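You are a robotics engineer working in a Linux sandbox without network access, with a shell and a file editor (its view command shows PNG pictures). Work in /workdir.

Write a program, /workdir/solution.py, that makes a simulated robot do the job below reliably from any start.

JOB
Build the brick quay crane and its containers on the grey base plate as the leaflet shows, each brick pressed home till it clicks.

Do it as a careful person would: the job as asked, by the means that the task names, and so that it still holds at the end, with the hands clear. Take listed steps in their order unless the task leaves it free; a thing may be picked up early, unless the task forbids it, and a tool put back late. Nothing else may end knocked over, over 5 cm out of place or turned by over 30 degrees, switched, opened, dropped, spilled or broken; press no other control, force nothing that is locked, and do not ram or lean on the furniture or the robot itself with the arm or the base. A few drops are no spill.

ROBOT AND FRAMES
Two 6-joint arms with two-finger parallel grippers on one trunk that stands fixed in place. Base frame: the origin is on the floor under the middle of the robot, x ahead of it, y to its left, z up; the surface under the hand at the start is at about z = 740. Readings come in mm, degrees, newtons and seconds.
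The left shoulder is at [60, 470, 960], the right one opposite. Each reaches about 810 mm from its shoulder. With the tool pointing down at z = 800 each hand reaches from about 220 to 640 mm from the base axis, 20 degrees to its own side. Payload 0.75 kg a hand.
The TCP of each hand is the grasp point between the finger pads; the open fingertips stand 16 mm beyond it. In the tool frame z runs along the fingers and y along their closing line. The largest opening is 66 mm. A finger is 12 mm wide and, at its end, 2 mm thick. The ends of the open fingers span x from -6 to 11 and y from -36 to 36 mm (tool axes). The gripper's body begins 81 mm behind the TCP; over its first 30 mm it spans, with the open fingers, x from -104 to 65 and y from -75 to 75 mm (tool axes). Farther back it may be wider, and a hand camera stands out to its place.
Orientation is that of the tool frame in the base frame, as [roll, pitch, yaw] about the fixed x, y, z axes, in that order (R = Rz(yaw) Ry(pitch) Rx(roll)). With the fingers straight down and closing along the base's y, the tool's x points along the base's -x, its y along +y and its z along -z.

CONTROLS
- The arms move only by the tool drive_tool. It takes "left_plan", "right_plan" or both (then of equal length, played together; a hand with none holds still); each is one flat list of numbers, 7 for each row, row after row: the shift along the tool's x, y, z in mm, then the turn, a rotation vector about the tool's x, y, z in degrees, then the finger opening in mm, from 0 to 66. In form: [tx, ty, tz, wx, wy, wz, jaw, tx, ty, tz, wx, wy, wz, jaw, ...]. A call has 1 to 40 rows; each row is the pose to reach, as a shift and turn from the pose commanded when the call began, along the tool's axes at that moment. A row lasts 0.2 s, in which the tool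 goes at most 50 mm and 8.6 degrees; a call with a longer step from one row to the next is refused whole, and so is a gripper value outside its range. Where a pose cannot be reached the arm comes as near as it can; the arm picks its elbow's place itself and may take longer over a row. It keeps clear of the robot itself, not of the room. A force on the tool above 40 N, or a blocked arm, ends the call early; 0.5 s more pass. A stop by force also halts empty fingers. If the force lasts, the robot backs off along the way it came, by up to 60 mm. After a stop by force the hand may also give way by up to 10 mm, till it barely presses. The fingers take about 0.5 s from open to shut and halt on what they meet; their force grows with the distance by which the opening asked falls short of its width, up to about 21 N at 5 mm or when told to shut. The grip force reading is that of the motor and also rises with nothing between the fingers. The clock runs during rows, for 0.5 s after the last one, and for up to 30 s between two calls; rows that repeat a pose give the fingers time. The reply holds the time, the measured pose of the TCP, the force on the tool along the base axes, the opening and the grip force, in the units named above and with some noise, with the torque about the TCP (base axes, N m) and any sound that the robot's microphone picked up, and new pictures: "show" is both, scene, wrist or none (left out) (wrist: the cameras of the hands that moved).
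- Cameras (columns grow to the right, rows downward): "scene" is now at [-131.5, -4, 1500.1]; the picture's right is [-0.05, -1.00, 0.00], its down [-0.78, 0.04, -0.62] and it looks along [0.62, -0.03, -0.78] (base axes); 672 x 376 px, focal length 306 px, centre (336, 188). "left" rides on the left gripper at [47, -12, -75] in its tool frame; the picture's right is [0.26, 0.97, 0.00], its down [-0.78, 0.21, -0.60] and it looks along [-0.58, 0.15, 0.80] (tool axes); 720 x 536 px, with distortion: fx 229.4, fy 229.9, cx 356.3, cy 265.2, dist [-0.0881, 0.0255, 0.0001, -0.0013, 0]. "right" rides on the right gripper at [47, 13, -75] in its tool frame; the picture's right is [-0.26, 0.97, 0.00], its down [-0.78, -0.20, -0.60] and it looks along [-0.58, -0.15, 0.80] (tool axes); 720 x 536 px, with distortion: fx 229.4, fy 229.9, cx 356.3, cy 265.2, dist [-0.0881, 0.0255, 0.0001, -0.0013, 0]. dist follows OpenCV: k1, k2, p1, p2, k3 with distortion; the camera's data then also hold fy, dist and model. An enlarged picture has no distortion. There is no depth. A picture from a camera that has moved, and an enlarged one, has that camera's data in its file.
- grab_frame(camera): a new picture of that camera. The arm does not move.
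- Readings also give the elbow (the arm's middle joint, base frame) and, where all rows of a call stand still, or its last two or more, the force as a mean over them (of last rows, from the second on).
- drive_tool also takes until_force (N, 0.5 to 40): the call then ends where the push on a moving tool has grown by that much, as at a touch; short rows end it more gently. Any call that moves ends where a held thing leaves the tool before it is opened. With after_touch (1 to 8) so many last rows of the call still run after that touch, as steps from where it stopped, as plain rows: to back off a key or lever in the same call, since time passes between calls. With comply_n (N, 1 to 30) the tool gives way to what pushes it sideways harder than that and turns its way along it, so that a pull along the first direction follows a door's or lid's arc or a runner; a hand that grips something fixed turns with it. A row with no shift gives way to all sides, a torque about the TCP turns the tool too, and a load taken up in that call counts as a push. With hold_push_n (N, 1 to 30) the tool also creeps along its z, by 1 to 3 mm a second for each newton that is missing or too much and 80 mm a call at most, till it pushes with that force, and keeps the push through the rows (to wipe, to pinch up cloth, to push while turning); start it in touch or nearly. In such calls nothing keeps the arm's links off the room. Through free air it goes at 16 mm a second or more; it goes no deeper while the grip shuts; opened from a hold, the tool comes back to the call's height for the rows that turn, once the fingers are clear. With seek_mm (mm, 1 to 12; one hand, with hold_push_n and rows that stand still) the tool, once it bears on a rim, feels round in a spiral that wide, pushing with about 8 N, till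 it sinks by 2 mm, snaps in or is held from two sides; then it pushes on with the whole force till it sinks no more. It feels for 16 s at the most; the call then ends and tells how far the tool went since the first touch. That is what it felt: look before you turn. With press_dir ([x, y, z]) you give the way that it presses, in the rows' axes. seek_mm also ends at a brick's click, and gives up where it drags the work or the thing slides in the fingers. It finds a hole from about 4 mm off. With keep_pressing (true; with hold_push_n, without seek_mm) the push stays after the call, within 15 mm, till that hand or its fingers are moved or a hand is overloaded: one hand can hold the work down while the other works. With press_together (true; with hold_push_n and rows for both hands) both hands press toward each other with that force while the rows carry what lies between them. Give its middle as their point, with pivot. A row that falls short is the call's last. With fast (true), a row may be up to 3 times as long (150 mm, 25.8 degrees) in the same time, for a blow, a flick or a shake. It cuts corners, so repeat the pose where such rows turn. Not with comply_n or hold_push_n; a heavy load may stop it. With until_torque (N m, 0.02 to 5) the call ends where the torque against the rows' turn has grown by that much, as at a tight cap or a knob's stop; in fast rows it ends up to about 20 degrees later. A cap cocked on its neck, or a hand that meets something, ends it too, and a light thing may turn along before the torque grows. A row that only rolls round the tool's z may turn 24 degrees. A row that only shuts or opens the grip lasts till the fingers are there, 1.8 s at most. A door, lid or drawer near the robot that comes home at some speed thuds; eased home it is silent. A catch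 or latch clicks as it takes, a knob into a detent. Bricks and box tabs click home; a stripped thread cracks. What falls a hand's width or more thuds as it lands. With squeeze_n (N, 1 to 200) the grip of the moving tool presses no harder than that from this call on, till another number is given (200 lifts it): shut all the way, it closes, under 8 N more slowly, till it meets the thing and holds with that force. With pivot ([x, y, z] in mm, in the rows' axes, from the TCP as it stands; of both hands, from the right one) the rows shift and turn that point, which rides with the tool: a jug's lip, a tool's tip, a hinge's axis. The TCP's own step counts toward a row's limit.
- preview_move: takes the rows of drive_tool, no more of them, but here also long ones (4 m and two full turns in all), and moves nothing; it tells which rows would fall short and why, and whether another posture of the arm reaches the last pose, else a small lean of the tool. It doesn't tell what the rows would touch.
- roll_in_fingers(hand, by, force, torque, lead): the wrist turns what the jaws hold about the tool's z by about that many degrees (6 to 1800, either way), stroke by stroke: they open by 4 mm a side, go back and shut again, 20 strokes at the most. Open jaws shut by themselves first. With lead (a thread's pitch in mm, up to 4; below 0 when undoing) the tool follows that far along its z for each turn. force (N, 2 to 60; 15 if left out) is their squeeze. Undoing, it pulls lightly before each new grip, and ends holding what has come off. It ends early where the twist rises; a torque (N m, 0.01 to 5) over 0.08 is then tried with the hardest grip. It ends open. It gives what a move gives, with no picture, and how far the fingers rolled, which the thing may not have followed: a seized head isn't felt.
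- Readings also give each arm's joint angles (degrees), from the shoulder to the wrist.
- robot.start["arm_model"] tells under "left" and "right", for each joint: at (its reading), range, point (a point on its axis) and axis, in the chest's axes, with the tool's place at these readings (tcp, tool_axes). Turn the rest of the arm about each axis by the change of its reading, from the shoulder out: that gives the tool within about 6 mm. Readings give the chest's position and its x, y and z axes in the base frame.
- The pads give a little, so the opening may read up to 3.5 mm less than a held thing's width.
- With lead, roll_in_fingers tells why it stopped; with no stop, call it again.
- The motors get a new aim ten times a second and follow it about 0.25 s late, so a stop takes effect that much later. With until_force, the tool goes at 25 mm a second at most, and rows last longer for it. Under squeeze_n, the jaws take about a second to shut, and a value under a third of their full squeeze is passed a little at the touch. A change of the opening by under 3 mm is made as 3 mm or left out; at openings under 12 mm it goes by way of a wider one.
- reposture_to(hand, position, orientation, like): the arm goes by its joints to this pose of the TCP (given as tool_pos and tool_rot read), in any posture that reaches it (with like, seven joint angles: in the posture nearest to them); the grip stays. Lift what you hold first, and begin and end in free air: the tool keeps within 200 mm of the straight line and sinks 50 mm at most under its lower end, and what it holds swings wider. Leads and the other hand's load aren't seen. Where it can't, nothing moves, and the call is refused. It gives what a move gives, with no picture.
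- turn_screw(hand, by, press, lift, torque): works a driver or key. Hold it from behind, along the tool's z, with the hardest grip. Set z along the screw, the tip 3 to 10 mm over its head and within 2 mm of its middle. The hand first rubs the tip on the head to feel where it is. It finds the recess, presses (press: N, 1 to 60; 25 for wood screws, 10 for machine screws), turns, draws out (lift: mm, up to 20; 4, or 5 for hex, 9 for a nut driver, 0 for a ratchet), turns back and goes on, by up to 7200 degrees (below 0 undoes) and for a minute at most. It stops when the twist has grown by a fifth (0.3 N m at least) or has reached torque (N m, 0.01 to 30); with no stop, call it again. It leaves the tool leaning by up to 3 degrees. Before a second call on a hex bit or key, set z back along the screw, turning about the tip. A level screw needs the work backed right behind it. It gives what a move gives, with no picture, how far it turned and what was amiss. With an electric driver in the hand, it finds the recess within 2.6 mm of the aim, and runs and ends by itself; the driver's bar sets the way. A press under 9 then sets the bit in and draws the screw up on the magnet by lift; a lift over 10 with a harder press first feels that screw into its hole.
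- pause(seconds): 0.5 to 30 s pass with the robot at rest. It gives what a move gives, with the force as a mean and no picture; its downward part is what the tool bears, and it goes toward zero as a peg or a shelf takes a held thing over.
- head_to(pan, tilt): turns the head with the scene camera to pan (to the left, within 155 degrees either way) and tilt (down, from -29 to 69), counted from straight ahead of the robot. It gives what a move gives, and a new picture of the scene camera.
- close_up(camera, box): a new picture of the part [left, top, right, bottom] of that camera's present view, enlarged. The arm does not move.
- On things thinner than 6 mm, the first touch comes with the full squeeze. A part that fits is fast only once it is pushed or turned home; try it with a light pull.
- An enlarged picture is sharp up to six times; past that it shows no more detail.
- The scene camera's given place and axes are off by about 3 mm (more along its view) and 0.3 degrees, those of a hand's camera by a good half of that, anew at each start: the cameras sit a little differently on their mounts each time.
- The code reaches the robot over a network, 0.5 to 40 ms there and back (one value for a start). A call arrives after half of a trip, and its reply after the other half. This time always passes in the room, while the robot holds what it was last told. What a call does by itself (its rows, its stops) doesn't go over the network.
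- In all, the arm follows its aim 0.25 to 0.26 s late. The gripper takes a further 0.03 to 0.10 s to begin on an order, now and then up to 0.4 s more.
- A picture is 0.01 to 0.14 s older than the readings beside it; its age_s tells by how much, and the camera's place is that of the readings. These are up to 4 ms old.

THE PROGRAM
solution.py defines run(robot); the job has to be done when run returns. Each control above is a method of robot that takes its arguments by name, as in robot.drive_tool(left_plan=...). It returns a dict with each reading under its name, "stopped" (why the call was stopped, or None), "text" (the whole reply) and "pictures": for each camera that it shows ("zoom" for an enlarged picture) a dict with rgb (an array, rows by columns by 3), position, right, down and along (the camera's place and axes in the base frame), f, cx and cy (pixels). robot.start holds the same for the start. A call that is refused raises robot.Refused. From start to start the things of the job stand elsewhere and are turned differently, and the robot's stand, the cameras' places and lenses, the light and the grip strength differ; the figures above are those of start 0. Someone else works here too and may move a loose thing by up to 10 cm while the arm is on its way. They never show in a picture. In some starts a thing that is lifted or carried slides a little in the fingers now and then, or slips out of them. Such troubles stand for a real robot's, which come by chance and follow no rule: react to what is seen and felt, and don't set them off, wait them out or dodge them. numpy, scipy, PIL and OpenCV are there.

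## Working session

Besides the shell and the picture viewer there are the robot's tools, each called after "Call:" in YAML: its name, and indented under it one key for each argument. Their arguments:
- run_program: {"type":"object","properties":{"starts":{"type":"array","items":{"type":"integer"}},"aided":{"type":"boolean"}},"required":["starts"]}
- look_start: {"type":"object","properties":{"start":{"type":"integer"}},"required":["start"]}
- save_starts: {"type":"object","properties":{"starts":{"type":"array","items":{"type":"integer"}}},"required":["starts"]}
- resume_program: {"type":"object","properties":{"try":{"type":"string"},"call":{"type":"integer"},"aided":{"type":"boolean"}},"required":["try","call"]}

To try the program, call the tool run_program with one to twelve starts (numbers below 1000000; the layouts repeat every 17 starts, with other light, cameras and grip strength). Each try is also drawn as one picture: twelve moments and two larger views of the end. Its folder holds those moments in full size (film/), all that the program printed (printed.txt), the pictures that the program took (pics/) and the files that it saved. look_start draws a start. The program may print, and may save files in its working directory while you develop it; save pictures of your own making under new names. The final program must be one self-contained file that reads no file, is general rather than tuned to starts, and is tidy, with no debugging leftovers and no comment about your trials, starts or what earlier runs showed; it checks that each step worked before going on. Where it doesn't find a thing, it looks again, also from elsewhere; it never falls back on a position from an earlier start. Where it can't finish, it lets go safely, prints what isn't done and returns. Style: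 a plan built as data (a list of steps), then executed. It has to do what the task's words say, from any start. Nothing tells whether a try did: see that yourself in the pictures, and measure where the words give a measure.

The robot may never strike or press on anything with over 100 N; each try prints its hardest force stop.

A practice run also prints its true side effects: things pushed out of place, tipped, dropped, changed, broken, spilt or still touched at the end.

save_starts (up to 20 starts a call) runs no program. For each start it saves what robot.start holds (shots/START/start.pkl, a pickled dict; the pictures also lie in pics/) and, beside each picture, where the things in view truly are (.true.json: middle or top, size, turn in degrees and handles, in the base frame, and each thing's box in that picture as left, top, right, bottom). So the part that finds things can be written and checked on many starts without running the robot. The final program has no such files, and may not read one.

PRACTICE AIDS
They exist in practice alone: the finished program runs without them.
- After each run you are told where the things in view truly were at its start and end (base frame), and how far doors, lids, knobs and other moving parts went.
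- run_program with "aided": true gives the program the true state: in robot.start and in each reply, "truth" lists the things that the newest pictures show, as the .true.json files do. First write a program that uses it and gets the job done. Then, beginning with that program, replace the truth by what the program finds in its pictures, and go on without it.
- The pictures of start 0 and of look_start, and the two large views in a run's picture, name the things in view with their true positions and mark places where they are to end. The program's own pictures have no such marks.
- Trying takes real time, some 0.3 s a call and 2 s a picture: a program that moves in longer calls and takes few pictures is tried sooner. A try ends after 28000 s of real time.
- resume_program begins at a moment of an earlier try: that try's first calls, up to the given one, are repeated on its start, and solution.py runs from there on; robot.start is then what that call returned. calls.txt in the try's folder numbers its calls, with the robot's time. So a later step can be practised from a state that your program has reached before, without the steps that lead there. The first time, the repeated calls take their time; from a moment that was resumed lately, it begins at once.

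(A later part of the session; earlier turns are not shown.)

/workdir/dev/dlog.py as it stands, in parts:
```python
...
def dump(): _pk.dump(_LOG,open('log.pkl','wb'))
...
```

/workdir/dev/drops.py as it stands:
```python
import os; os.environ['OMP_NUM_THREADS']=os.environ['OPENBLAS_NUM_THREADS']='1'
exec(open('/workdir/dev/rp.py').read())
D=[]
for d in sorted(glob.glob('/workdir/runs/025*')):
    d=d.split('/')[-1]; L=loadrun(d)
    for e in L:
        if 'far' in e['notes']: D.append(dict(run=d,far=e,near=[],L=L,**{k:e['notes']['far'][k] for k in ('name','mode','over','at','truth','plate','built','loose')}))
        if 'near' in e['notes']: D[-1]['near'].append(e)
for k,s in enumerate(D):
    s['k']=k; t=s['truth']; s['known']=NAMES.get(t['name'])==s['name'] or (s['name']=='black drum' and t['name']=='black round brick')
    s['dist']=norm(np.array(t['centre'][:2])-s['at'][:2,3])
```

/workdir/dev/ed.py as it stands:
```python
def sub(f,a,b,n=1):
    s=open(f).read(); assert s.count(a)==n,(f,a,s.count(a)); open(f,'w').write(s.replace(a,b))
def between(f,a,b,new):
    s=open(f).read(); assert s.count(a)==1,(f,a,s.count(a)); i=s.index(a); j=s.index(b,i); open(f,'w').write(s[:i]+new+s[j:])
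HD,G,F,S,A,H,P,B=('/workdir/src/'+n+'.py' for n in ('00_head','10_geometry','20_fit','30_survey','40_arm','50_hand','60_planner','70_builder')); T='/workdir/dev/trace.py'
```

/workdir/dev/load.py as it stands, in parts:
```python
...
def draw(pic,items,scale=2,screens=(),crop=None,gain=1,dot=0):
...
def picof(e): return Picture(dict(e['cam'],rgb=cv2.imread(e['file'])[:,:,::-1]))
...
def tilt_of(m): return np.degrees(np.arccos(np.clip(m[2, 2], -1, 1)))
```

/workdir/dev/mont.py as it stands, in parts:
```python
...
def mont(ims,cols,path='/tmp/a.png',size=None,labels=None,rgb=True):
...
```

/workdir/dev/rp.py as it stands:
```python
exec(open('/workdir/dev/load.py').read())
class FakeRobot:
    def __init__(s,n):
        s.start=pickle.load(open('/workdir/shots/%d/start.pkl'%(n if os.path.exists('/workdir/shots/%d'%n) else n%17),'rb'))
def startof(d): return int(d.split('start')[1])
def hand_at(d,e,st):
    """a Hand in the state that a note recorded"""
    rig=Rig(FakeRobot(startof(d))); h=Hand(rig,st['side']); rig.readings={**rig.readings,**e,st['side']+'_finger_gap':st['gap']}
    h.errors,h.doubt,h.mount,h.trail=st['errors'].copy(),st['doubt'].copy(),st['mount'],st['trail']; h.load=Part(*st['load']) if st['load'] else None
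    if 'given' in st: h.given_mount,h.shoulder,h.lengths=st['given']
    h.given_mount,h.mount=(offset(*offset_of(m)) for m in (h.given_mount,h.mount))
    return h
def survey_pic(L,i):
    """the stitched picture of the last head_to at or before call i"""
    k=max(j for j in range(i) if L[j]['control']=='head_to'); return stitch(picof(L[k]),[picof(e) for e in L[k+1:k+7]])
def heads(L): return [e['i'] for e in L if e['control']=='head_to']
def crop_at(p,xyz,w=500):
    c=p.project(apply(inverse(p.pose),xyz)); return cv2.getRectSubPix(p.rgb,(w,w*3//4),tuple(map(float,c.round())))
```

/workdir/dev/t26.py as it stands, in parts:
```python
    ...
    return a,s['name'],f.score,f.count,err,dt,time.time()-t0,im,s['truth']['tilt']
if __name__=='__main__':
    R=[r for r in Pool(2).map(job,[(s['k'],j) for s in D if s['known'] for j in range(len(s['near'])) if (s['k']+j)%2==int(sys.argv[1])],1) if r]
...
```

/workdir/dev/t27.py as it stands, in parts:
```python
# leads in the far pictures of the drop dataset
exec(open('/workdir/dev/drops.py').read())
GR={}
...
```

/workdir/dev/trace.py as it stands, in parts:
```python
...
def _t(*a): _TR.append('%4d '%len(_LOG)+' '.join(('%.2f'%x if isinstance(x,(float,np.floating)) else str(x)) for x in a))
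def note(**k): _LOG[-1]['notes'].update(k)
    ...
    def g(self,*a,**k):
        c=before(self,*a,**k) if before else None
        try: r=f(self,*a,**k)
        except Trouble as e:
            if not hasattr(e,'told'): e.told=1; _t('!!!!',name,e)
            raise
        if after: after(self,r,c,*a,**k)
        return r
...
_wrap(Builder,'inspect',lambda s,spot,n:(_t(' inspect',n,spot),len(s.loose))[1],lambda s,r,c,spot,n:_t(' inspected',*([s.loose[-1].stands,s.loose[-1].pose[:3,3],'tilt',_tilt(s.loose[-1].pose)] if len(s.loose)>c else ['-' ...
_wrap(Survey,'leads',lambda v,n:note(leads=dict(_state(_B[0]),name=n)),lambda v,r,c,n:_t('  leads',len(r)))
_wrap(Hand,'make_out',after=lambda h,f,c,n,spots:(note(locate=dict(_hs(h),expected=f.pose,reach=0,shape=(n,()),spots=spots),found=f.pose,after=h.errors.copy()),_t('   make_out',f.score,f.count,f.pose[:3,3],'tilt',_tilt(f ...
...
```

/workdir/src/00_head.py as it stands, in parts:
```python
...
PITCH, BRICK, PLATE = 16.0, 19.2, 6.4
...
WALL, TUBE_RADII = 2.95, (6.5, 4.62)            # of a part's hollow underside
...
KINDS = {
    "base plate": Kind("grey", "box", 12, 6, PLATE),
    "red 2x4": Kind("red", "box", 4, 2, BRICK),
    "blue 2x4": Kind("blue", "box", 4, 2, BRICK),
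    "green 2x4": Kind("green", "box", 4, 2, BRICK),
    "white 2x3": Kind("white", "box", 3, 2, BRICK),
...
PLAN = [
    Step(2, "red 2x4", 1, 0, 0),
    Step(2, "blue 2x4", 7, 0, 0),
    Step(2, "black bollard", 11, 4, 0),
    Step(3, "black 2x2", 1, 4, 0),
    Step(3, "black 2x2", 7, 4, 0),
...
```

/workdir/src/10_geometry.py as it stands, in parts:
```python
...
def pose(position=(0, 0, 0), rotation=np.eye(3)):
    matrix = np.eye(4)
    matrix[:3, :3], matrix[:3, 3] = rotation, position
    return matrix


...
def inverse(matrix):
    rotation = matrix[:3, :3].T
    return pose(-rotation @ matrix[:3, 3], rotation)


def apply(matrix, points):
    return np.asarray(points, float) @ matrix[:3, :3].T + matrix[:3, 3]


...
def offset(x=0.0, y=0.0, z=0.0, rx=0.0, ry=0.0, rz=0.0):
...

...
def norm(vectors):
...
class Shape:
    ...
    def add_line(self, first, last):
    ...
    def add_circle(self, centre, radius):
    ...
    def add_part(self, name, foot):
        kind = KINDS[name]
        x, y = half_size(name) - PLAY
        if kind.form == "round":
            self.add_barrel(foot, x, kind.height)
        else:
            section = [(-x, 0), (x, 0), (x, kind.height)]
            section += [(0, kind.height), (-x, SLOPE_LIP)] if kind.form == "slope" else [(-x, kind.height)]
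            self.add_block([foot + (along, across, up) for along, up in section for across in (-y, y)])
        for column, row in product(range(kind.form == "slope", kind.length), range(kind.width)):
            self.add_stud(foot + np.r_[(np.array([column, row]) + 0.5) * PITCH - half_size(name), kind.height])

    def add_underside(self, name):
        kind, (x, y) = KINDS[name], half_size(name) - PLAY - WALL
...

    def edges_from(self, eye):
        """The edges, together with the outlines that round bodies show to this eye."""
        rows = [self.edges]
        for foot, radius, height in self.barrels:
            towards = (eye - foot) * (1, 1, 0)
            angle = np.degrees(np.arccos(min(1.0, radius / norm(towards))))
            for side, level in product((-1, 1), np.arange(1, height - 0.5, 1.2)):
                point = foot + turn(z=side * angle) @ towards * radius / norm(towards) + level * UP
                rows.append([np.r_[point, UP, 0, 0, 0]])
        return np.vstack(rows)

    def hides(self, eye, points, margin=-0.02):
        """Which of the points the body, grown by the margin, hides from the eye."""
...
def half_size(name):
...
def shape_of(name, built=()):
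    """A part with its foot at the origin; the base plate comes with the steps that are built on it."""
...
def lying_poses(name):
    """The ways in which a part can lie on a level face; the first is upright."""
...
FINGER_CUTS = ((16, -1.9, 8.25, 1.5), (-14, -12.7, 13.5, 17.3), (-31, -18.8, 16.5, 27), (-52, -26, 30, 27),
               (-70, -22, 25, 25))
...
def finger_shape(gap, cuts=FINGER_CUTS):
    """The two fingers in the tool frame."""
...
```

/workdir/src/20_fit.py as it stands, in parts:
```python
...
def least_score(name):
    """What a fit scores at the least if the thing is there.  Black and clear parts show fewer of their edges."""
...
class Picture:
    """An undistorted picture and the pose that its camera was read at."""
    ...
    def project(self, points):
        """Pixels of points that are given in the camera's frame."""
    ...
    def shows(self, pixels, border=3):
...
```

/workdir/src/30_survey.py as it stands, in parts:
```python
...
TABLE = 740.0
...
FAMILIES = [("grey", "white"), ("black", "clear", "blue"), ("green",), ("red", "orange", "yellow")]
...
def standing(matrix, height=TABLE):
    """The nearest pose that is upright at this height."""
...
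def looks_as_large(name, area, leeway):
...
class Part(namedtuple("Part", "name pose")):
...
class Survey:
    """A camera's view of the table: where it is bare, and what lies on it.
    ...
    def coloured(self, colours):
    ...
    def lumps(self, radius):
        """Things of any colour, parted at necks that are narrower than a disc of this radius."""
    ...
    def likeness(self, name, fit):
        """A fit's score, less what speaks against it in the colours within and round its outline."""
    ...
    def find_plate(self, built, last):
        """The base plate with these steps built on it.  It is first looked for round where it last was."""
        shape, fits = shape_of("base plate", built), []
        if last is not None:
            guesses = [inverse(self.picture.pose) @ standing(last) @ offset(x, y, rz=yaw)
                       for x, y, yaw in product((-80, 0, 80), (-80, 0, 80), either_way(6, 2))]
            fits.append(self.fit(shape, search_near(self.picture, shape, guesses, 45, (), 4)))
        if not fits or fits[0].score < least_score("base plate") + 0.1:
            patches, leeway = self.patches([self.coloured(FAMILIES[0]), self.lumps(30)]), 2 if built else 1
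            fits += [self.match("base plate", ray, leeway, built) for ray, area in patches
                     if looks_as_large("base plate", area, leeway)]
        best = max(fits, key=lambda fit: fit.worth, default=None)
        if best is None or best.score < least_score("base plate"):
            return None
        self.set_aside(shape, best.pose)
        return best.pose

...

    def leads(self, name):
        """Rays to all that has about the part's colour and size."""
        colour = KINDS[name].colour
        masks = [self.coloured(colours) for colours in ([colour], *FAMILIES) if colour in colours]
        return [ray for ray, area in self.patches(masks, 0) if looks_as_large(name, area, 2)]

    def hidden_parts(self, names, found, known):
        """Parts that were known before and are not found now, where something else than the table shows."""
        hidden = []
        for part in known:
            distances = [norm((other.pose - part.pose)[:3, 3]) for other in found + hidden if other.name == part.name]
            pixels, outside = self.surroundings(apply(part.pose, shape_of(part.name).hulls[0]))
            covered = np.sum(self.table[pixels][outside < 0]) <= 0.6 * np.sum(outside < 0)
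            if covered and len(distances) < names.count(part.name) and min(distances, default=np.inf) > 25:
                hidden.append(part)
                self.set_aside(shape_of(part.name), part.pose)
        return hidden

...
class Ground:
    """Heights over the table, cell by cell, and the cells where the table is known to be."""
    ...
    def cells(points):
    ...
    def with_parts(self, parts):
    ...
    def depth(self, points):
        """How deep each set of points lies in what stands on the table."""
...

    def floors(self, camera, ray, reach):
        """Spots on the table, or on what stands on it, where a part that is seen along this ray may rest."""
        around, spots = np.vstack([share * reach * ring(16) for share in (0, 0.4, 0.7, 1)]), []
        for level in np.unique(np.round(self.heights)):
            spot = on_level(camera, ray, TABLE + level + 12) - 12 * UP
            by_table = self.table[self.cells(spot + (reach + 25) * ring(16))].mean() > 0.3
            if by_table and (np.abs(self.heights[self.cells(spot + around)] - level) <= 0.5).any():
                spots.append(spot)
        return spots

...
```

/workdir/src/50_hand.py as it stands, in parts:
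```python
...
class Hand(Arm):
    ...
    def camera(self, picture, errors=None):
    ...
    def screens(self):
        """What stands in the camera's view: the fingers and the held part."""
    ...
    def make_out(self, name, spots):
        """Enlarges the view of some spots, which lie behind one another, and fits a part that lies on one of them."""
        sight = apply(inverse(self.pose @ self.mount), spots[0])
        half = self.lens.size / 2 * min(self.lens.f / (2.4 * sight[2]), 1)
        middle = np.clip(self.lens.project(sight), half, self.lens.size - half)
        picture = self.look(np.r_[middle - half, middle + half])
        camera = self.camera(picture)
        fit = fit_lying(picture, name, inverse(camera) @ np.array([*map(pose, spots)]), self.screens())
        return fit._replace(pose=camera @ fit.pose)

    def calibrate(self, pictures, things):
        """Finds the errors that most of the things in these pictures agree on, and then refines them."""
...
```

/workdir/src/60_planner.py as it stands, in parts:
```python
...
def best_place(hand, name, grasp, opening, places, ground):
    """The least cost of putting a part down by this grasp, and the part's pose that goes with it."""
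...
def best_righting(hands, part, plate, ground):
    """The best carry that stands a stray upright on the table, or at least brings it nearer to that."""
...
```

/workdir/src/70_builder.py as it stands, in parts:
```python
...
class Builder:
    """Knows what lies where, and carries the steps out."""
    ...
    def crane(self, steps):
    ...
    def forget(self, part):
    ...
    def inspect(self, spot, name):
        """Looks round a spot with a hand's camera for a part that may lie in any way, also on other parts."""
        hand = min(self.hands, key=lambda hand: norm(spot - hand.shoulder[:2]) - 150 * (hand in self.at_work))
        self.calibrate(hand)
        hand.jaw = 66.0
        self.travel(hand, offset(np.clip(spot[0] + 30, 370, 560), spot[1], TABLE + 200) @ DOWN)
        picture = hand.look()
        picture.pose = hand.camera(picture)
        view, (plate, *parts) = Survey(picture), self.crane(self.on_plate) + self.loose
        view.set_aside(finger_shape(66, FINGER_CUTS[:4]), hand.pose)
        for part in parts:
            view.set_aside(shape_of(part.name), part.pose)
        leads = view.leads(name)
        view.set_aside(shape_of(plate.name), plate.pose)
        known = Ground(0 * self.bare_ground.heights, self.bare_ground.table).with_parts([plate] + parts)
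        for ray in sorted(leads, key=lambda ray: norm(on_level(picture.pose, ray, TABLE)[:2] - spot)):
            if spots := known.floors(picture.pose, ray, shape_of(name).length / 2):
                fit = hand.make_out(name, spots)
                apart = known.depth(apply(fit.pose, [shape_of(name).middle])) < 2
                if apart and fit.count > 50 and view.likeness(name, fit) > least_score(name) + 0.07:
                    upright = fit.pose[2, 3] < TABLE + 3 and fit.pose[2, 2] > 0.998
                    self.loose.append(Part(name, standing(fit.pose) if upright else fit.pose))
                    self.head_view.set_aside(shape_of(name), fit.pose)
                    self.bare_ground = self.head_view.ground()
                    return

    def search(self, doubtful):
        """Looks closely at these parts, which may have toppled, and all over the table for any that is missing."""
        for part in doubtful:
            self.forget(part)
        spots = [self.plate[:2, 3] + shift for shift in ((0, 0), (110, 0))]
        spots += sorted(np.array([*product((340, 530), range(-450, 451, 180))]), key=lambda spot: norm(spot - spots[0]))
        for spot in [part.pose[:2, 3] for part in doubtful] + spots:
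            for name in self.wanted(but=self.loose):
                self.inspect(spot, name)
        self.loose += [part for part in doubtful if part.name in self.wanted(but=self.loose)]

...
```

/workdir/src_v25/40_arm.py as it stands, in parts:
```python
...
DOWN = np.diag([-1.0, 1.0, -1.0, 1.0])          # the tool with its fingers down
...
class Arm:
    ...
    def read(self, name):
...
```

View /tmp/a.png

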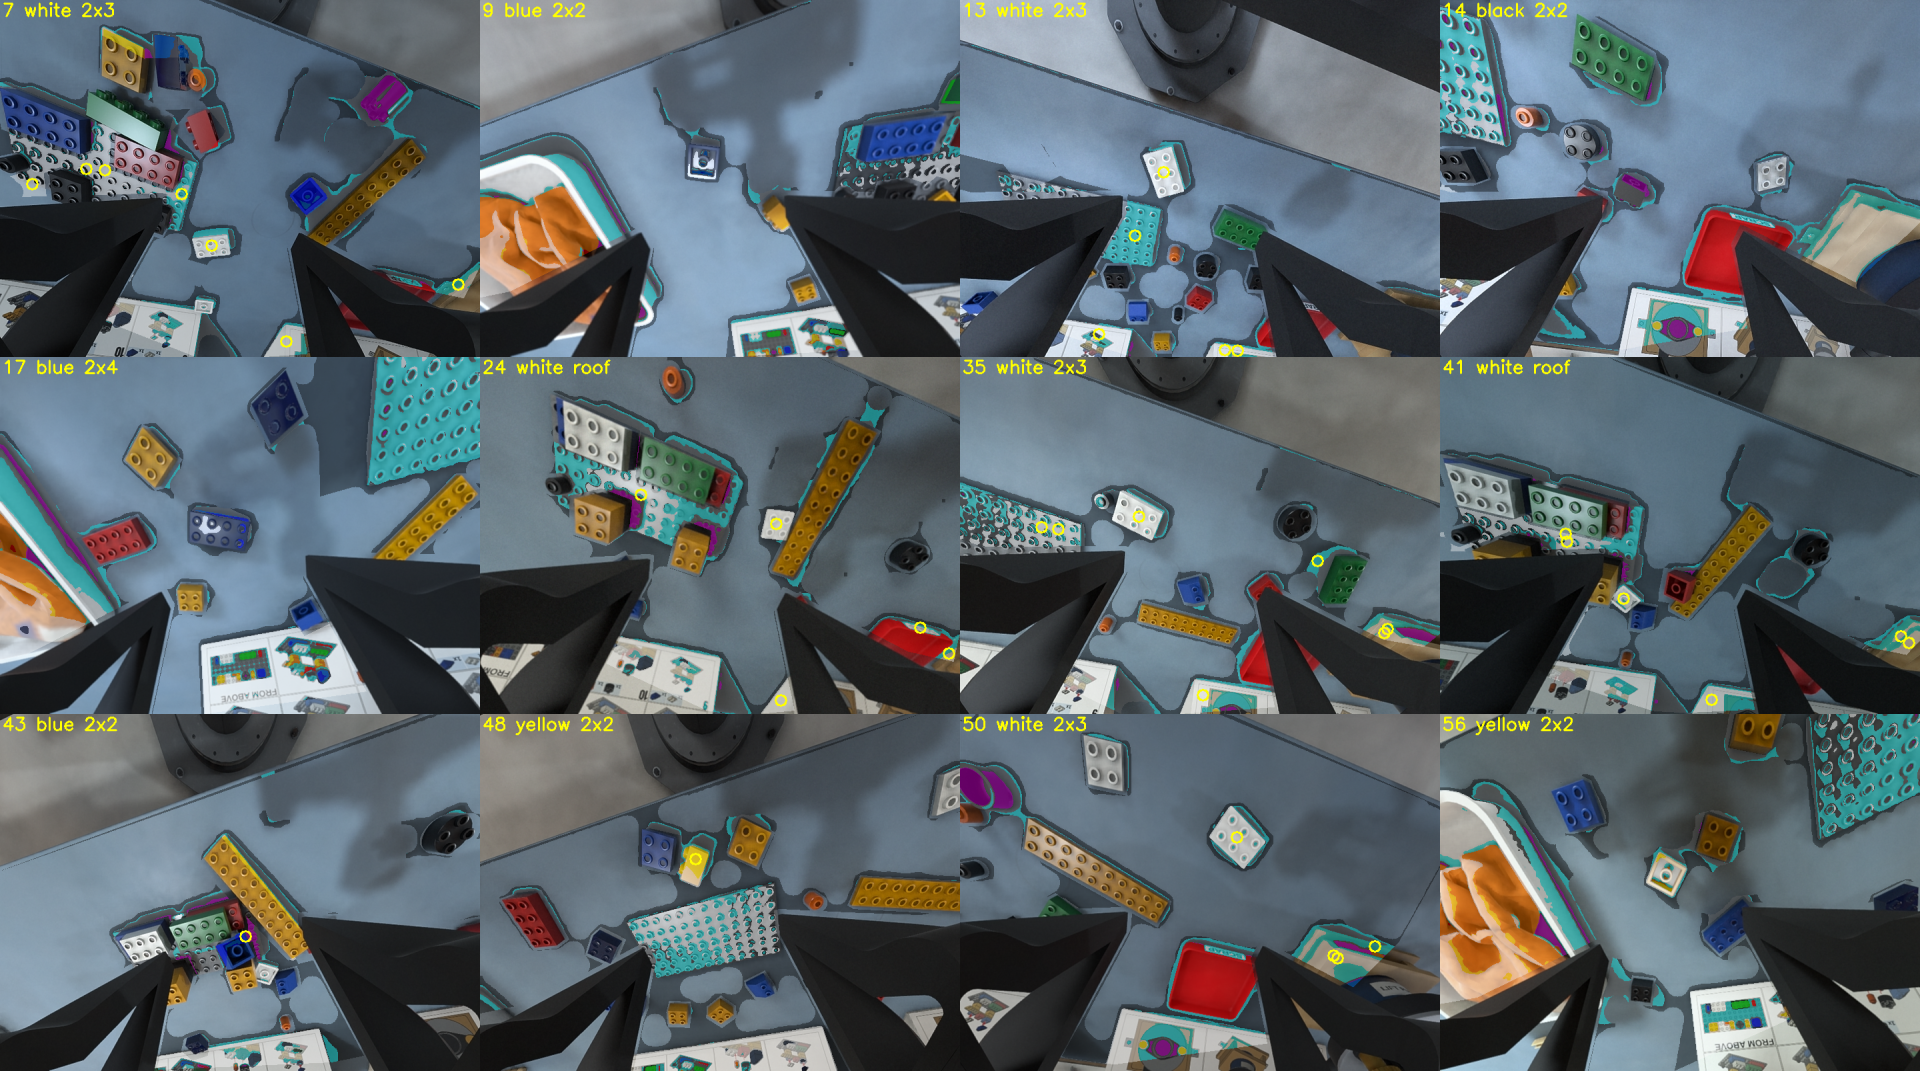

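```bash
cd /workdir && cat > /tmp/e1.py <<'EOF'
exec(open('/workdir/dev/ed.py').read())
between(S,'    def leads(self, name):','    def hidden_parts','''    def leads(self, name, plate):
        """Rays to all that has about the part's size, and has its colour or lies beside the base plate."""
        colour = KINDS[name].colour
        patches = self.patches([self.coloured(colours) for colours in ([colour], *FAMILIES) if colour in colours], 0)
        self.set_aside(shape_of("base plate"), plate)
        patches += self.patches([self.lumps(7)], 0.3)
        return [ray for ray, area in patches if looks_as_large(name, area, 2)]

''')
between(B,'        view, (plate, *parts) = Survey(picture)','    def search(self','''        plate, *parts = self.crane(self.on_plate) + self.loose
        known = Ground(0 * self.bare_ground.heights, self.bare_ground.table).with_parts([plate] + parts)
        view = Survey(picture, known)
        view.set_aside(finger_shape(66, FINGER_CUTS[:4]), hand.pose)
        for part in parts:
            view.set_aside(shape_of(part.name), part.pose)
        leads = [known.floors(picture.pose, ray, shape_of(name).length / 2) for ray in view.leads(name, plate.pose)]
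        for spots in sorted(filter(None, leads), key=lambda spots: norm(spots[0][:2] - spot)):
            fit = hand.make_out(name, spots)
            apart = known.depth(apply(fit.pose, [shape_of(name).middle])) < 2
            if apart and fit.count > 50 and view.likeness(name, fit) > least_score(name) + 0.07:
                upright = fit.pose[2, 3] < TABLE + 3 and fit.pose[2, 2] > 0.998
                self.loose.append(Part(name, standing(fit.pose) if upright else fit.pose))
                self.head_view.set_aside(shape_of(name), fit.pose)
                self.bare_ground = self.head_view.ground()
                return

''')
EOF
python3 /tmp/e1.py
cat > dev/t28.py <<'EOF'
# whole inspect() on the far pictures of the drop dataset (zoom emulated); all leads are fitted and listed
exec(open('/workdir/dev/drops.py').read())
from multiprocessing import Pool
GR={}; OFF={}
for s in D:
    if s['run'] not in GR:
        e=[e for e in s['L'] if 'survey' in e['notes']][0]; v=Survey(survey_pic(s['L'],e['i'])); N=e['notes']['survey']
        v.set_aside(shape_of('base plate'),N['plate'])
        for n,p in N['loose']: v.set_aside(shape_of(n),p)
        GR[s['run']]=v.ground()
        t=[t for x in s['L'][:12] for t in x.get('truth',[]) if 'base plate' in t['name']][0]; OFF[s['run']]=(N['plate'][:3,3]-t['centre'])*(1,1,0)
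class HV:
    def set_aside(s,*a): pass
    def ground(s): return s.g
def job(k):
    s=D[k]; e=s['far']; h=hand_at(s['run'],e,e['notes']['far']); p=picof(e); h.exact=p.pose@inverse(h.given_mount); t0=time.time()
    def look(box=None):
        if box is None: return picof(e)
        z=720/(box[2]-box[0]); f=h.lens.f*z; c=(h.lens.centre-box[:2])*z; sc=f/p.f
        rgb=cv2.warpAffine(p.rgb,np.c_[np.eye(2)*sc,c-sc*p.centre],(720,536),flags=cv2.INTER_CUBIC,borderMode=cv2.BORDER_REPLICATE)
        return Picture(dict(e['cam'],rgb=rgb,f=f,cx=c[0],cy=c[1]))
    h.look=look; b=Builder(h.rig.robot); b.hands=[h]; b.travel=lambda *a:None; h.calibrated=True
    b.plate,b.built,b.loose,b.bare_ground=s['plate'],tuple(PLAN[:s['built']]),[Part(*x) for x in s['loose']],GR[s['run']]; b.head_view=HV(); b.head_view.g=b.bare_ground
    c=np.array(s['truth']['centre'])+OFF[s['run']]; cam=h.camera(p)
    vis=s['known'] and p.shows(p.project(apply(inverse(cam),c)),20) and not finger_shape(66).hides(h.mount[:3,3],apply(inverse(h.pose),[c]),4)[0]
    out=[]; views=[]; L0=Survey.likeness
    def lk(v,name,f):
        l=L0(v,name,f); err=norm(apply(f.pose,(0,0,(KINDS[name].height+4)/2))-c); out.append((f,l,err,tilt_of(f.pose)-s['truth']['tilt'])); return -1
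    Survey.likeness=lk; b.inspect(h.pose[:2,3]-(30,0),s['name']); Survey.likeness=L0
    ims=[]
    for f,l,err,dt in out:
        im=cv2.resize(draw(p,[(shape_of(s['name']),inverse(cam)@f.pose,h.screens())],3,crop=1.7,gain=1.2),(240,240)); cv2.putText(im,'%d %s'%(k,s['name']),(3,16),0,.55,(255,255,0),2); cv2.putText(im,'%.2f %.2f e%.0f'%(f.score,l,err),(3,232),0,.55,(255,255,0),2); ims.append(im)
    return k,s['name'],vis,[(f.score,f.count,l,err,dt) for f,l,err,dt in out],ims,time.time()-t0
if __name__=='__main__':
    R=Pool(2).map(job,[int(a) for a in sys.argv[1:]] or range(len(D)),1); pickle.dump(R,open('/tmp/t28.pkl','wb'))
EOF
time python3 dev/t28.py 9 14 17 56 && python3 -c "
import pickle
for r in pickle.load(open('/tmp/t28.pkl','rb')): print(r[:3],[tuple(round(float(x),2) for x in o) for o in r[3]],r[5])"
```

```text
(9, 'blue 2x2', True) [(0.62, 216.0, 0.1, 2.6, -0.09)] 3.9677376747131348
(14, 'black 2x2', True) [(0.64, 164.0, 0.64, 0.83, -0.21), (0.31, 150.0, -0.26, 331.06, 67.72)] 7.680982351303101
(17, 'blue 2x4', True) [(0.5, 401.0, 0.18, 2.13, 0.51)] 10.537091493606567
(56, 'yellow 2x2', True) [(0.89, 210.0, 0.24, 1.59, -0.07)] 4.342595815658569
real	0m26.103s
user	0m36.655s
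sys	0m1.547s
```

```bash
cd /workdir && time python3 dev/t28.py && cat > dev/t28b.py <<'EOF'
import pickle,sys; sys.path.insert(0,'/workdir/dev'); from mont import mont
R=pickle.load(open('/tmp/t28.pkl','rb'))
print('missed',[(r[0],r[1]) for r in R if r[2] and not any(o[3]<6 for o in r[3])],sum(r[2] for r in R))
good=sorted((round(o[0],2),round(o[2],2),r[0]) for r in R for o in r[3] if o[3]<6); print(' '.join('%.2f/%.2f#%d'%g for g in good))
bad=sorted(((o[0],o[2],r[0],im) for r in R for o,im in zip(r[3],r[4]) if o[3]>=6),key=lambda b:-b[0]); print(len(bad),'time',max(r[5] for r in R))
mont([b[3] for b in bad[:32]],8,size=(240,240))
EOF
python3 dev/t28b.py
```

```text
Still running in the background as job /tmp/bash_jobs.1000/50b497200f0f (pid 10537).
```

View /tmp/a.png

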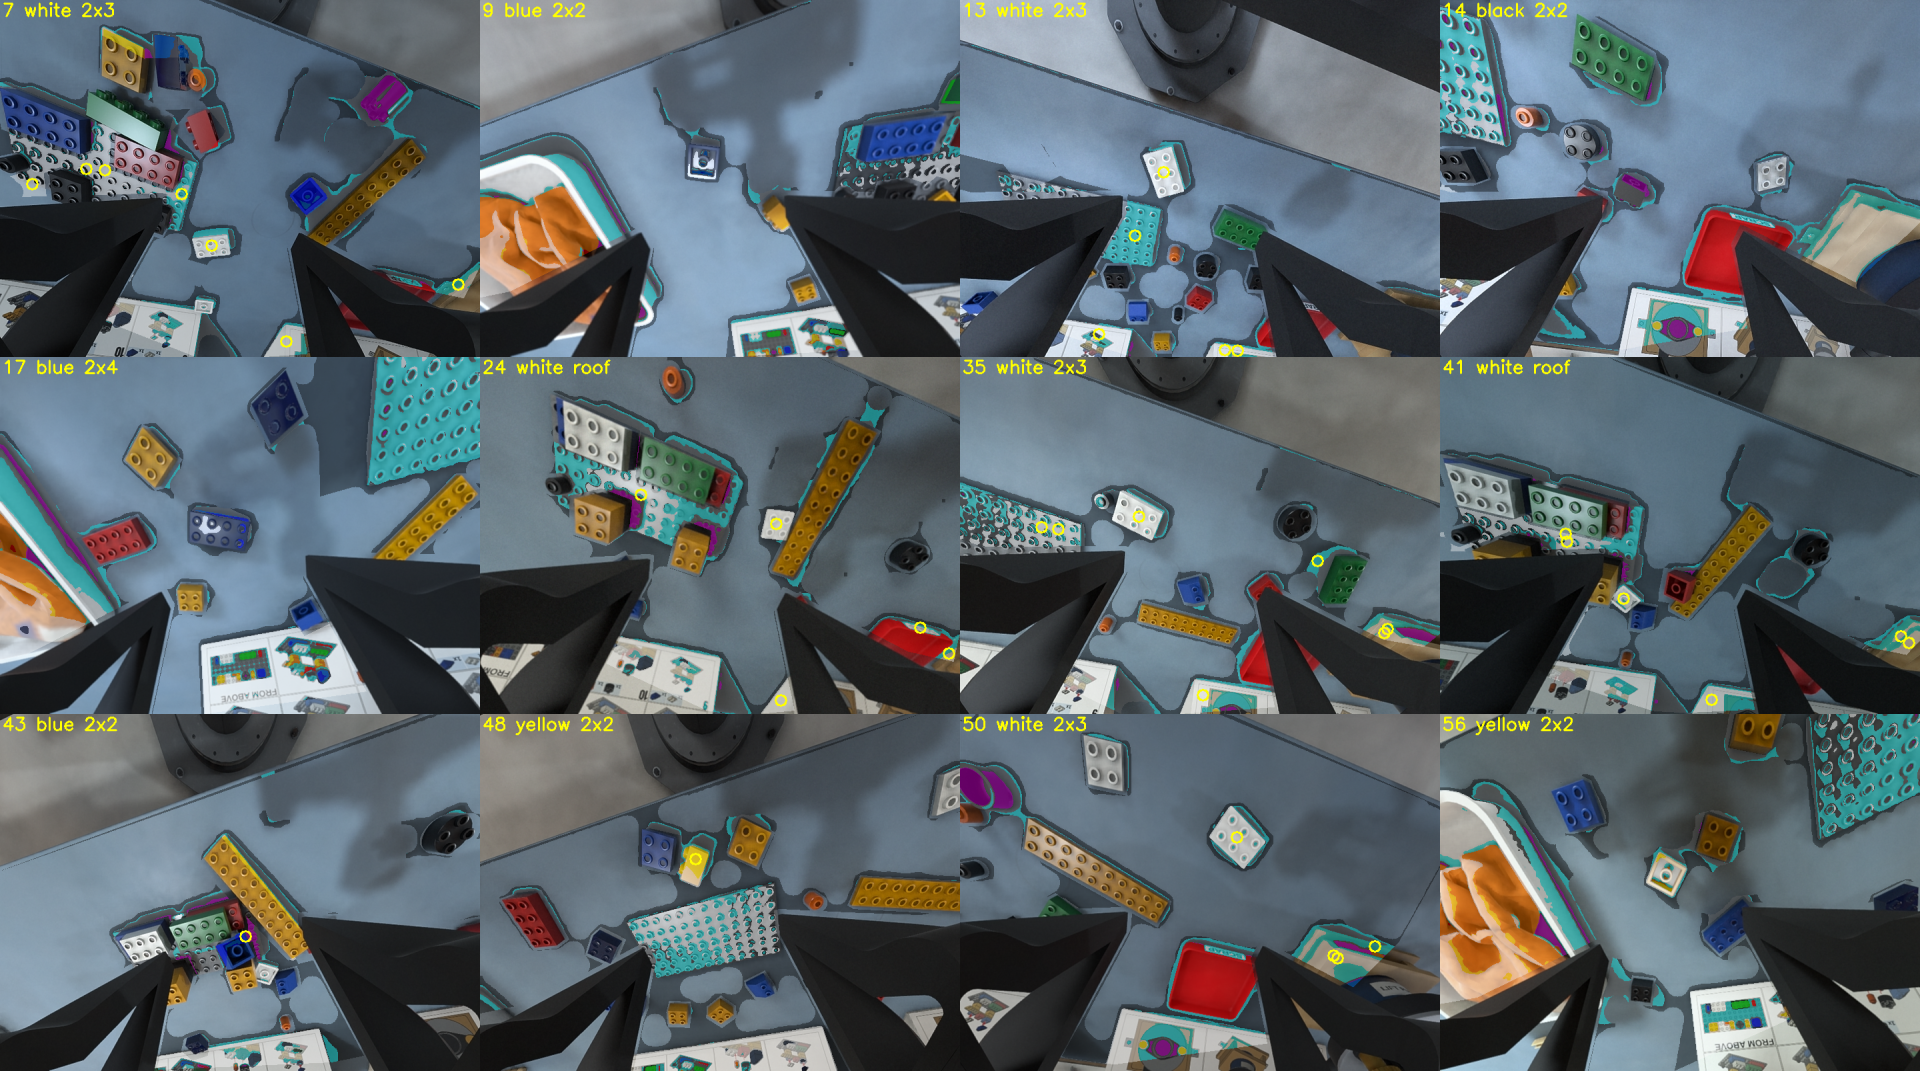

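```bash
cat /tmp/bash_jobs.1000/50b497200f0f/std*; ps aux | grep t28 | head; free -m
```

```text
agent    10875  0.0  0.0   4320  2668 ?        S    10:40   0:00 grep t28
               total        used        free      shared  buff/cache   available
Mem:            3984        1409        2533          13         293        2575
Swap:              0           0           0
```

View /tmp/a.png

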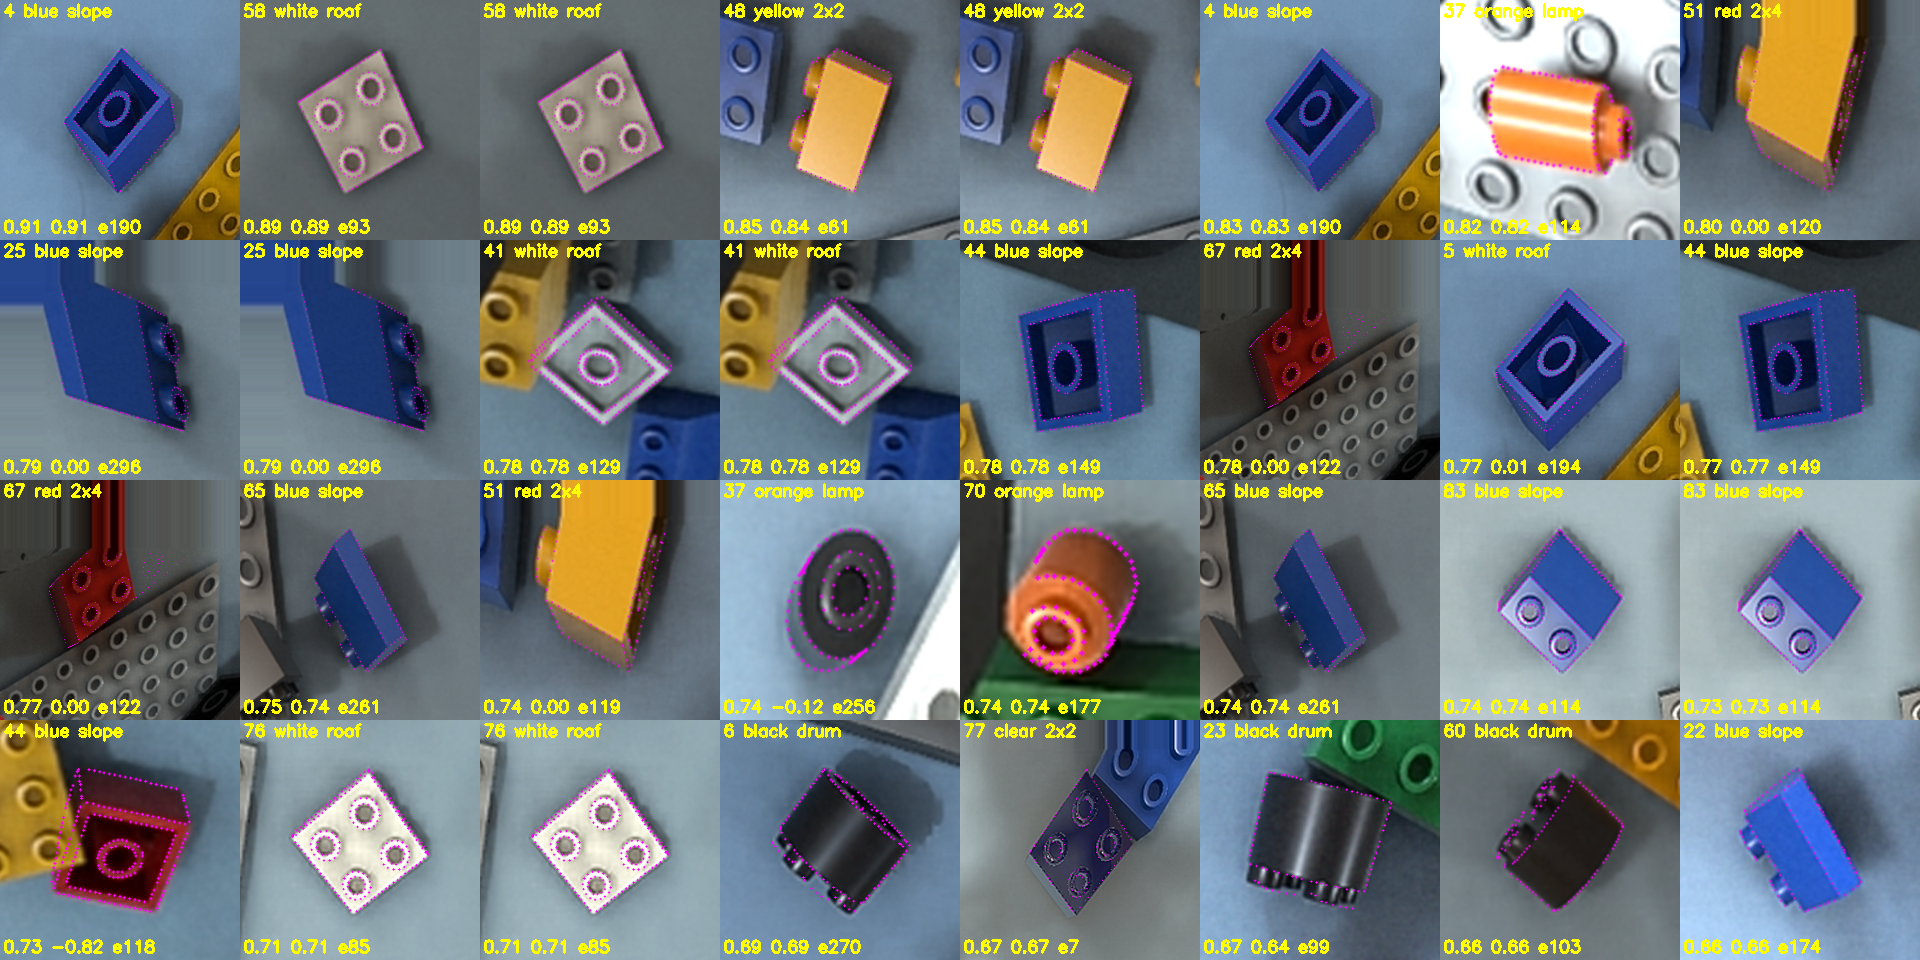

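```bash
cd /workdir && python3 - <<'EOF'
import pickle,sys; sys.path.insert(0,'/workdir/dev'); from mont import mont
R=pickle.load(open('/tmp/t28.pkl','rb'))
bad=sorted(((o[0],o[2],r[0],im) for r in R for o,im in zip(r[3],r[4]) if (o[3]>=6 or abs(o[4])>8) and o[0]<.66 and o[2]>.36),key=lambda b:-b[1]); print(len(bad))
mont([b[3] for b in bad[:32]],8,size=(240,240))
EOF
cat dev/t12.py | head -40
```

```text
21
exec(open('/workdir/dev/rp.py').read())
def desc(k):
    g=k.grasp; roll=np.degrees(np.arcsin(g[2,1])); tw=np.degrees(np.arctan(-g[0,1]/g[1,1])); lean=np.degrees(np.arctan2(g[2,0],-g[2,2]))
    return k.hand.side[0].upper()+('%d'%round(lean) if abs(lean)>1 else '')+('r%d'%round(abs(roll)) if abs(roll)>1 else '')+('t%d'%round(abs(tw)) if abs(tw)>1 else '')+('a' if abs(apply(g,TIP)[0])>22 else '')
def one(n):
    h,t,parts=pickle.load(open('/workdir/dev/ground%d.pkl'%n,'rb')); parts=[Part(a,standing(b)) for a,b in parts]; P=parts.pop().pose
    if P[1,0]>0: P=P@offset(rz=180)
    B=Builder(FakeRobot(n)); B.bare_ground=Ground(h,t); B.plate=P; B.loose=parts; out=[]; t0=time.time()
    def do(part,c,step):
        out.append(('[%s]'%part.name if part.name!=PLAN[len(B.built)].kind else '')+desc(c)+('(%s %.0f)'%(part.name,c.cost) if c.cost>(2.6 if c.seat is not None else 6.5) else '')+(' ' if c.seat is not None else '>'))
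        B.loose=[q for q in B.loose if q is not part]
        if c.seat is not None: B.built+=(step,)
        else: B.loose.append(Part(part.name,best_place(c.hand,part.name,c.grasp,c.opening,c.places,B.ground())[1]))
    B.make_carry=do
    def dp(step):
        sh=plate_shift(B.hands,PLAN[PLAN.index(step):],B.plate,B.bare_ground,B.loose)
        if sh.any(): hd,T=best_poke(B.hands,B.plate,PLATE*UP,B.ground(),sh); out.append('{drag %s %s %.0f}'%(sh,hd.side,tilt_of(T@DOWN))); B.plate=pose(sh)@B.plate
    B.draw_plate_in=dp
    for h in B.hands: h.calibrated=True
    for step in PLAN:
        try: B.build(step)
        except Trouble as e: out.append('<%s>'%e); B.built+=(step,)
    return '%2d %.0fs '%(n,time.time()-t0)+''.join(out)
if __name__=='__main__':
    from multiprocessing import Pool
    with Pool(2) as P:
        for r in P.imap(one,[int(a) for a in sys.argv[1:]] or range(17)): print(r)
```

View /tmp/a.png

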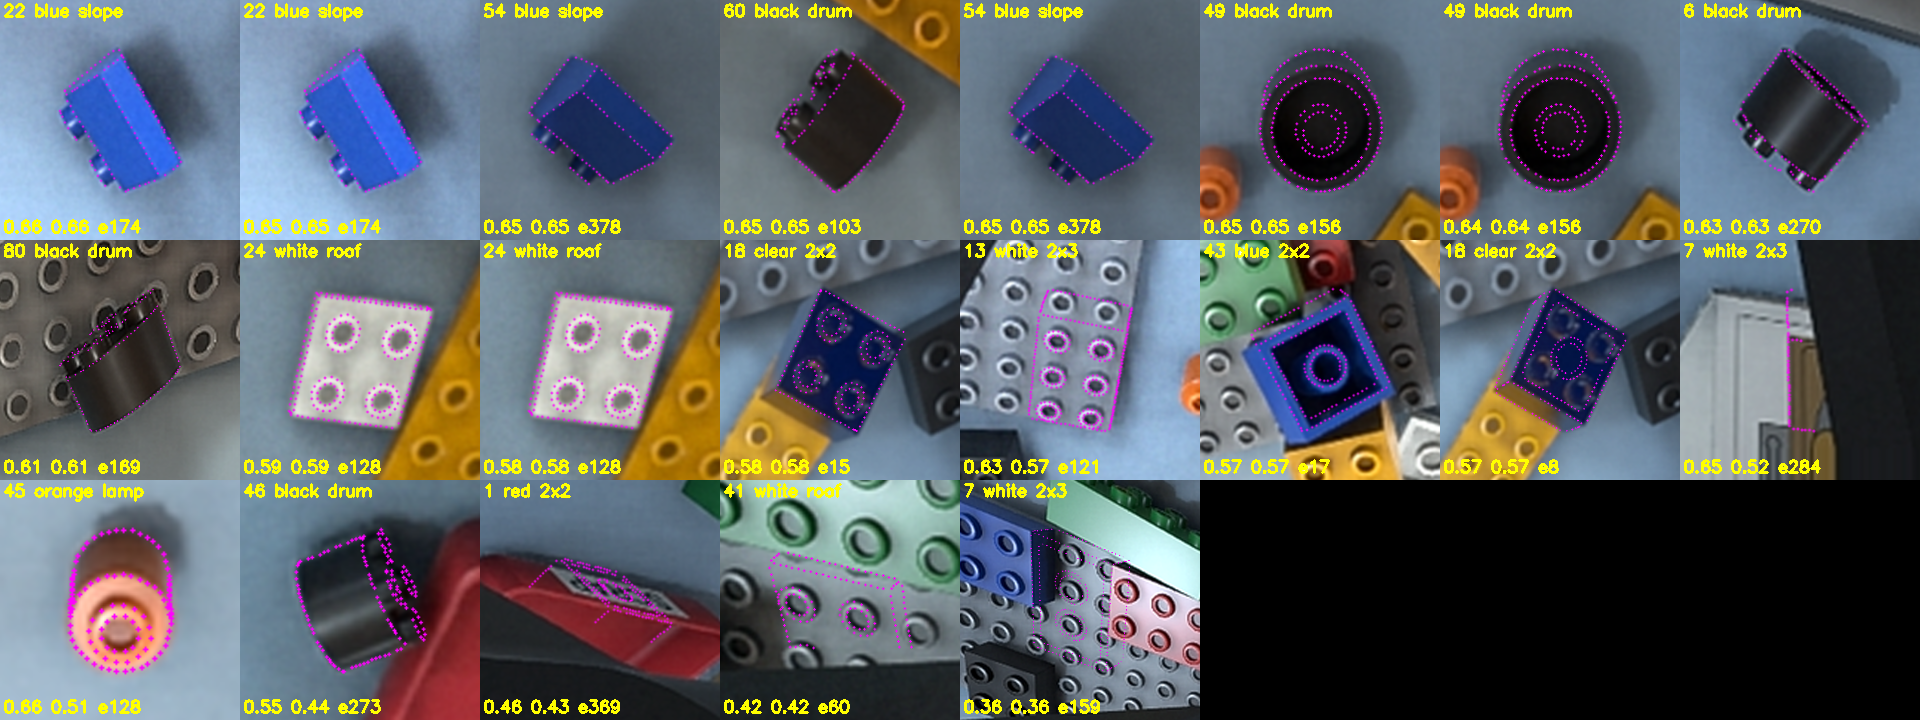

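```bash
cd /workdir && cat > /tmp/e1.py <<'EOF'
exec(open('/workdir/dev/ed.py').read())
between(G,'''        if kind.form == "round":
            self.add_circle(np.zeros(3), x)''','    def edges_from','''        if kind.form == "round":
            self.add_circle(np.zeros(3), x)
            return
        corners = np.array([(x, y, 0), (-x, y, 0), (-x, -y, 0), (x, -y, 0)])
        for k in range(4):
            self.add_line(corners[k - 1], corners[k])
        for *node, radius in product(range(1, kind.length), range(1, kind.width), TUBE_RADII):
            self.add_circle(np.r_[np.array(node) * PITCH - half_size(name), 0], radius)

''')
sub(B,'''            apart = known.depth(apply(fit.pose, [shape_of(name).middle])) < 2
            if apart and fit.count > 50 and view.likeness(name, fit) > least_score(name) + 0.07:
''','''            if known.has_room_for(Part(name, fit.pose)) and view.likeness(name, fit) > least_score(name) + 0.07:
''')
sub(S,'''    def floors(self''','''    def has_room_for(self, part):
        corners = apply(part.pose, shape_of(part.name).hulls[0])
        return corners[:, 2].min() > TABLE - 5 and self.depth(corners.mean(0, keepdims=True)) < 2

    def floors(self''')
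sub(H,'''        return fit._replace(pose=camera @ fit.pose)

    def calibrate''','''        middle = apply(self.mount @ fit.pose, [shape_of(name).middle])
        hidden = fit.count < 50 or finger_shape(66).hides(self.mount[:3, 3], middle).any()
        return fit._replace(pose=camera @ fit.pose, score=0.0 if hidden else fit.score)

    def calibrate''')
sub(T,"lambda v,n:note(leads","lambda v,n,*a:note(leads"); sub(T,"lambda v,r,c,n:_t('  leads'","lambda v,r,c,*a:_t('  leads'")
EOF
python3 /tmp/e1.py
cat > dev/t29.py <<'EOF'
# righting planner, offline: all kinds x attitudes
import os; os.environ['OMP_NUM_THREADS']=os.environ['OPENBLAS_NUM_THREADS']='1'
exec(open('/workdir/dev/rp.py').read()); import resource
def one(seed):
    rng=np.random.default_rng(seed); n=seed%17
    h,t,parts=pickle.load(open('/workdir/dev/ground%d.pkl'%n,'rb')); parts=[Part(a,standing(b)) for a,b in parts]; P=parts.pop().pose
    if P[1,0]>0: P=P@offset(rz=180)
    B=Builder(FakeRobot(n)); B.bare_ground=Ground(h,t); B.plate=P; B.loose=parts; k=(seed*7)%19
    for st in PLAN[:k+1]: B.forget([q for q in B.loose if q.name==st.kind][0])
    B.built=tuple(PLAN[:k]); name=PLAN[k].kind; g=B.ground(); L=lying_poses(name); tl=np.round([tilt_of(a) for a in L])
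    want=rng.choice(np.unique(tl)[1:]); on=rng.random()<.25
    for i in range(100000):
        if i==3000: on=False
        at=pose(np.r_[P[:2,3]+rng.normal(0,40 if on else 90,2),TABLE+.01+10.4*on])@L[rng.choice(np.flatnonzero(tl==want))]; pts=apply(at,shape_of(name).edges[:,:3])
        if g.table[g.cells(pts)].all() and (np.abs(g.heights[g.cells(pts)]-10.4*on)<.1).all(): break
    out='%3d L%-2d %-13s %s %3d'%(seed,n,name,'on ' if on else '   ',want); part=Part(name,at)
    for _ in range(4):
        t0=time.time(); c=best_righting(B.hands,part,P,g)
        if c.cost==np.inf: out+=' INF'; break
        cost,pl=best_place(c.hand,name,c.grasp,c.opening,c.places,g); a,b=c.source@c.grasp,pl@c.grasp
        out+=' | %s c%.1f(%.1f) tilt %d r%d o%d > %d r%d => %d %.0fs'%(c.hand.side[0],c.cost,cost,tilt_of(a@DOWN),abs(np.degrees(a[2,1])),c.opening,tilt_of(b@DOWN),abs(np.degrees(b[2,1])),tilt_of(pl)+.5,time.time()-t0); part=Part(name,pl)
        if part.stands or tilt_of(pl)<80: break
    return out+' %dMB'%(resource.getrusage(0).ru_maxrss/1000)
if __name__=='__main__':
    from multiprocessing import Pool
    with Pool(2) as P:
        for r in P.imap(one,[int(a) for a in sys.argv[1:]] or range(38)): print(r,flush=True)
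EOF
time timeout 500 python3 dev/t29.py 0 1 2 3 4 5 7 8
```

```text
  0 L0  red 2x4           180 | r c7.8(5.2) tilt 29 r0 o46 > 59 r0 => 90 6s | r c2.7(0.0) tilt 39 r0 o46 > 50 r0 => 0 3s 162MB
  1 L1  yellow 2x2         90 | r c7.8(5.2) tilt 0 r0 o37 > 0 r0 => 90 18s | r c3.0(0.0) tilt 49 r0 o46 > 40 r0 => 0 9s 263MB
  2 L2  clear 2x2         180 | r c7.9(5.2) tilt 34 r0 o46 > 55 r0 => 90 18s | l c3.0(0.0) tilt 49 r0 o46 > 40 r0 => 0 9s 265MB
  3 L3  black bollard on  180 | l c10.0(5.6) tilt 49 r0 o29 > 40 r0 => 90 17s | r c3.1(0.0) tilt 49 r0 o29 > 40 r0 => 0 5s 263MB
  4 L4  yellow 2x2        180 | l c8.1(5.2) tilt 45 r0 o46 > 45 r0 => 90 20s | r c2.7(0.0) tilt 39 r0 o46 > 50 r0 => 0 8s 265MB
  5 L5  blue slope        180 | r c15.2(12.0) tilt 30 r0 o46 > 30 r0 => 180 2s | l c7.9(5.2) tilt 34 r0 o46 > 55 r0 => 90 5s | l c2.7(0.0) tilt 39 r0 o46 > 50 r0 => 0 2s 263MB
  7 L7  yellow beam       180 | l c2.5(0.0) tilt 15 r0 o46 > 96 r0 => 68 1s 263MB
  8 L8  orange lamp       180 | l c8.0(5.2) tilt 40 r0 o29 > 50 r0 => 90 30s | r c3.0(0.0) tilt 49 r0 o29 > 40 r0 => 0 6s 277MB
real	1m35.845s
user	2m33.964s
sys	0m3.164s
```

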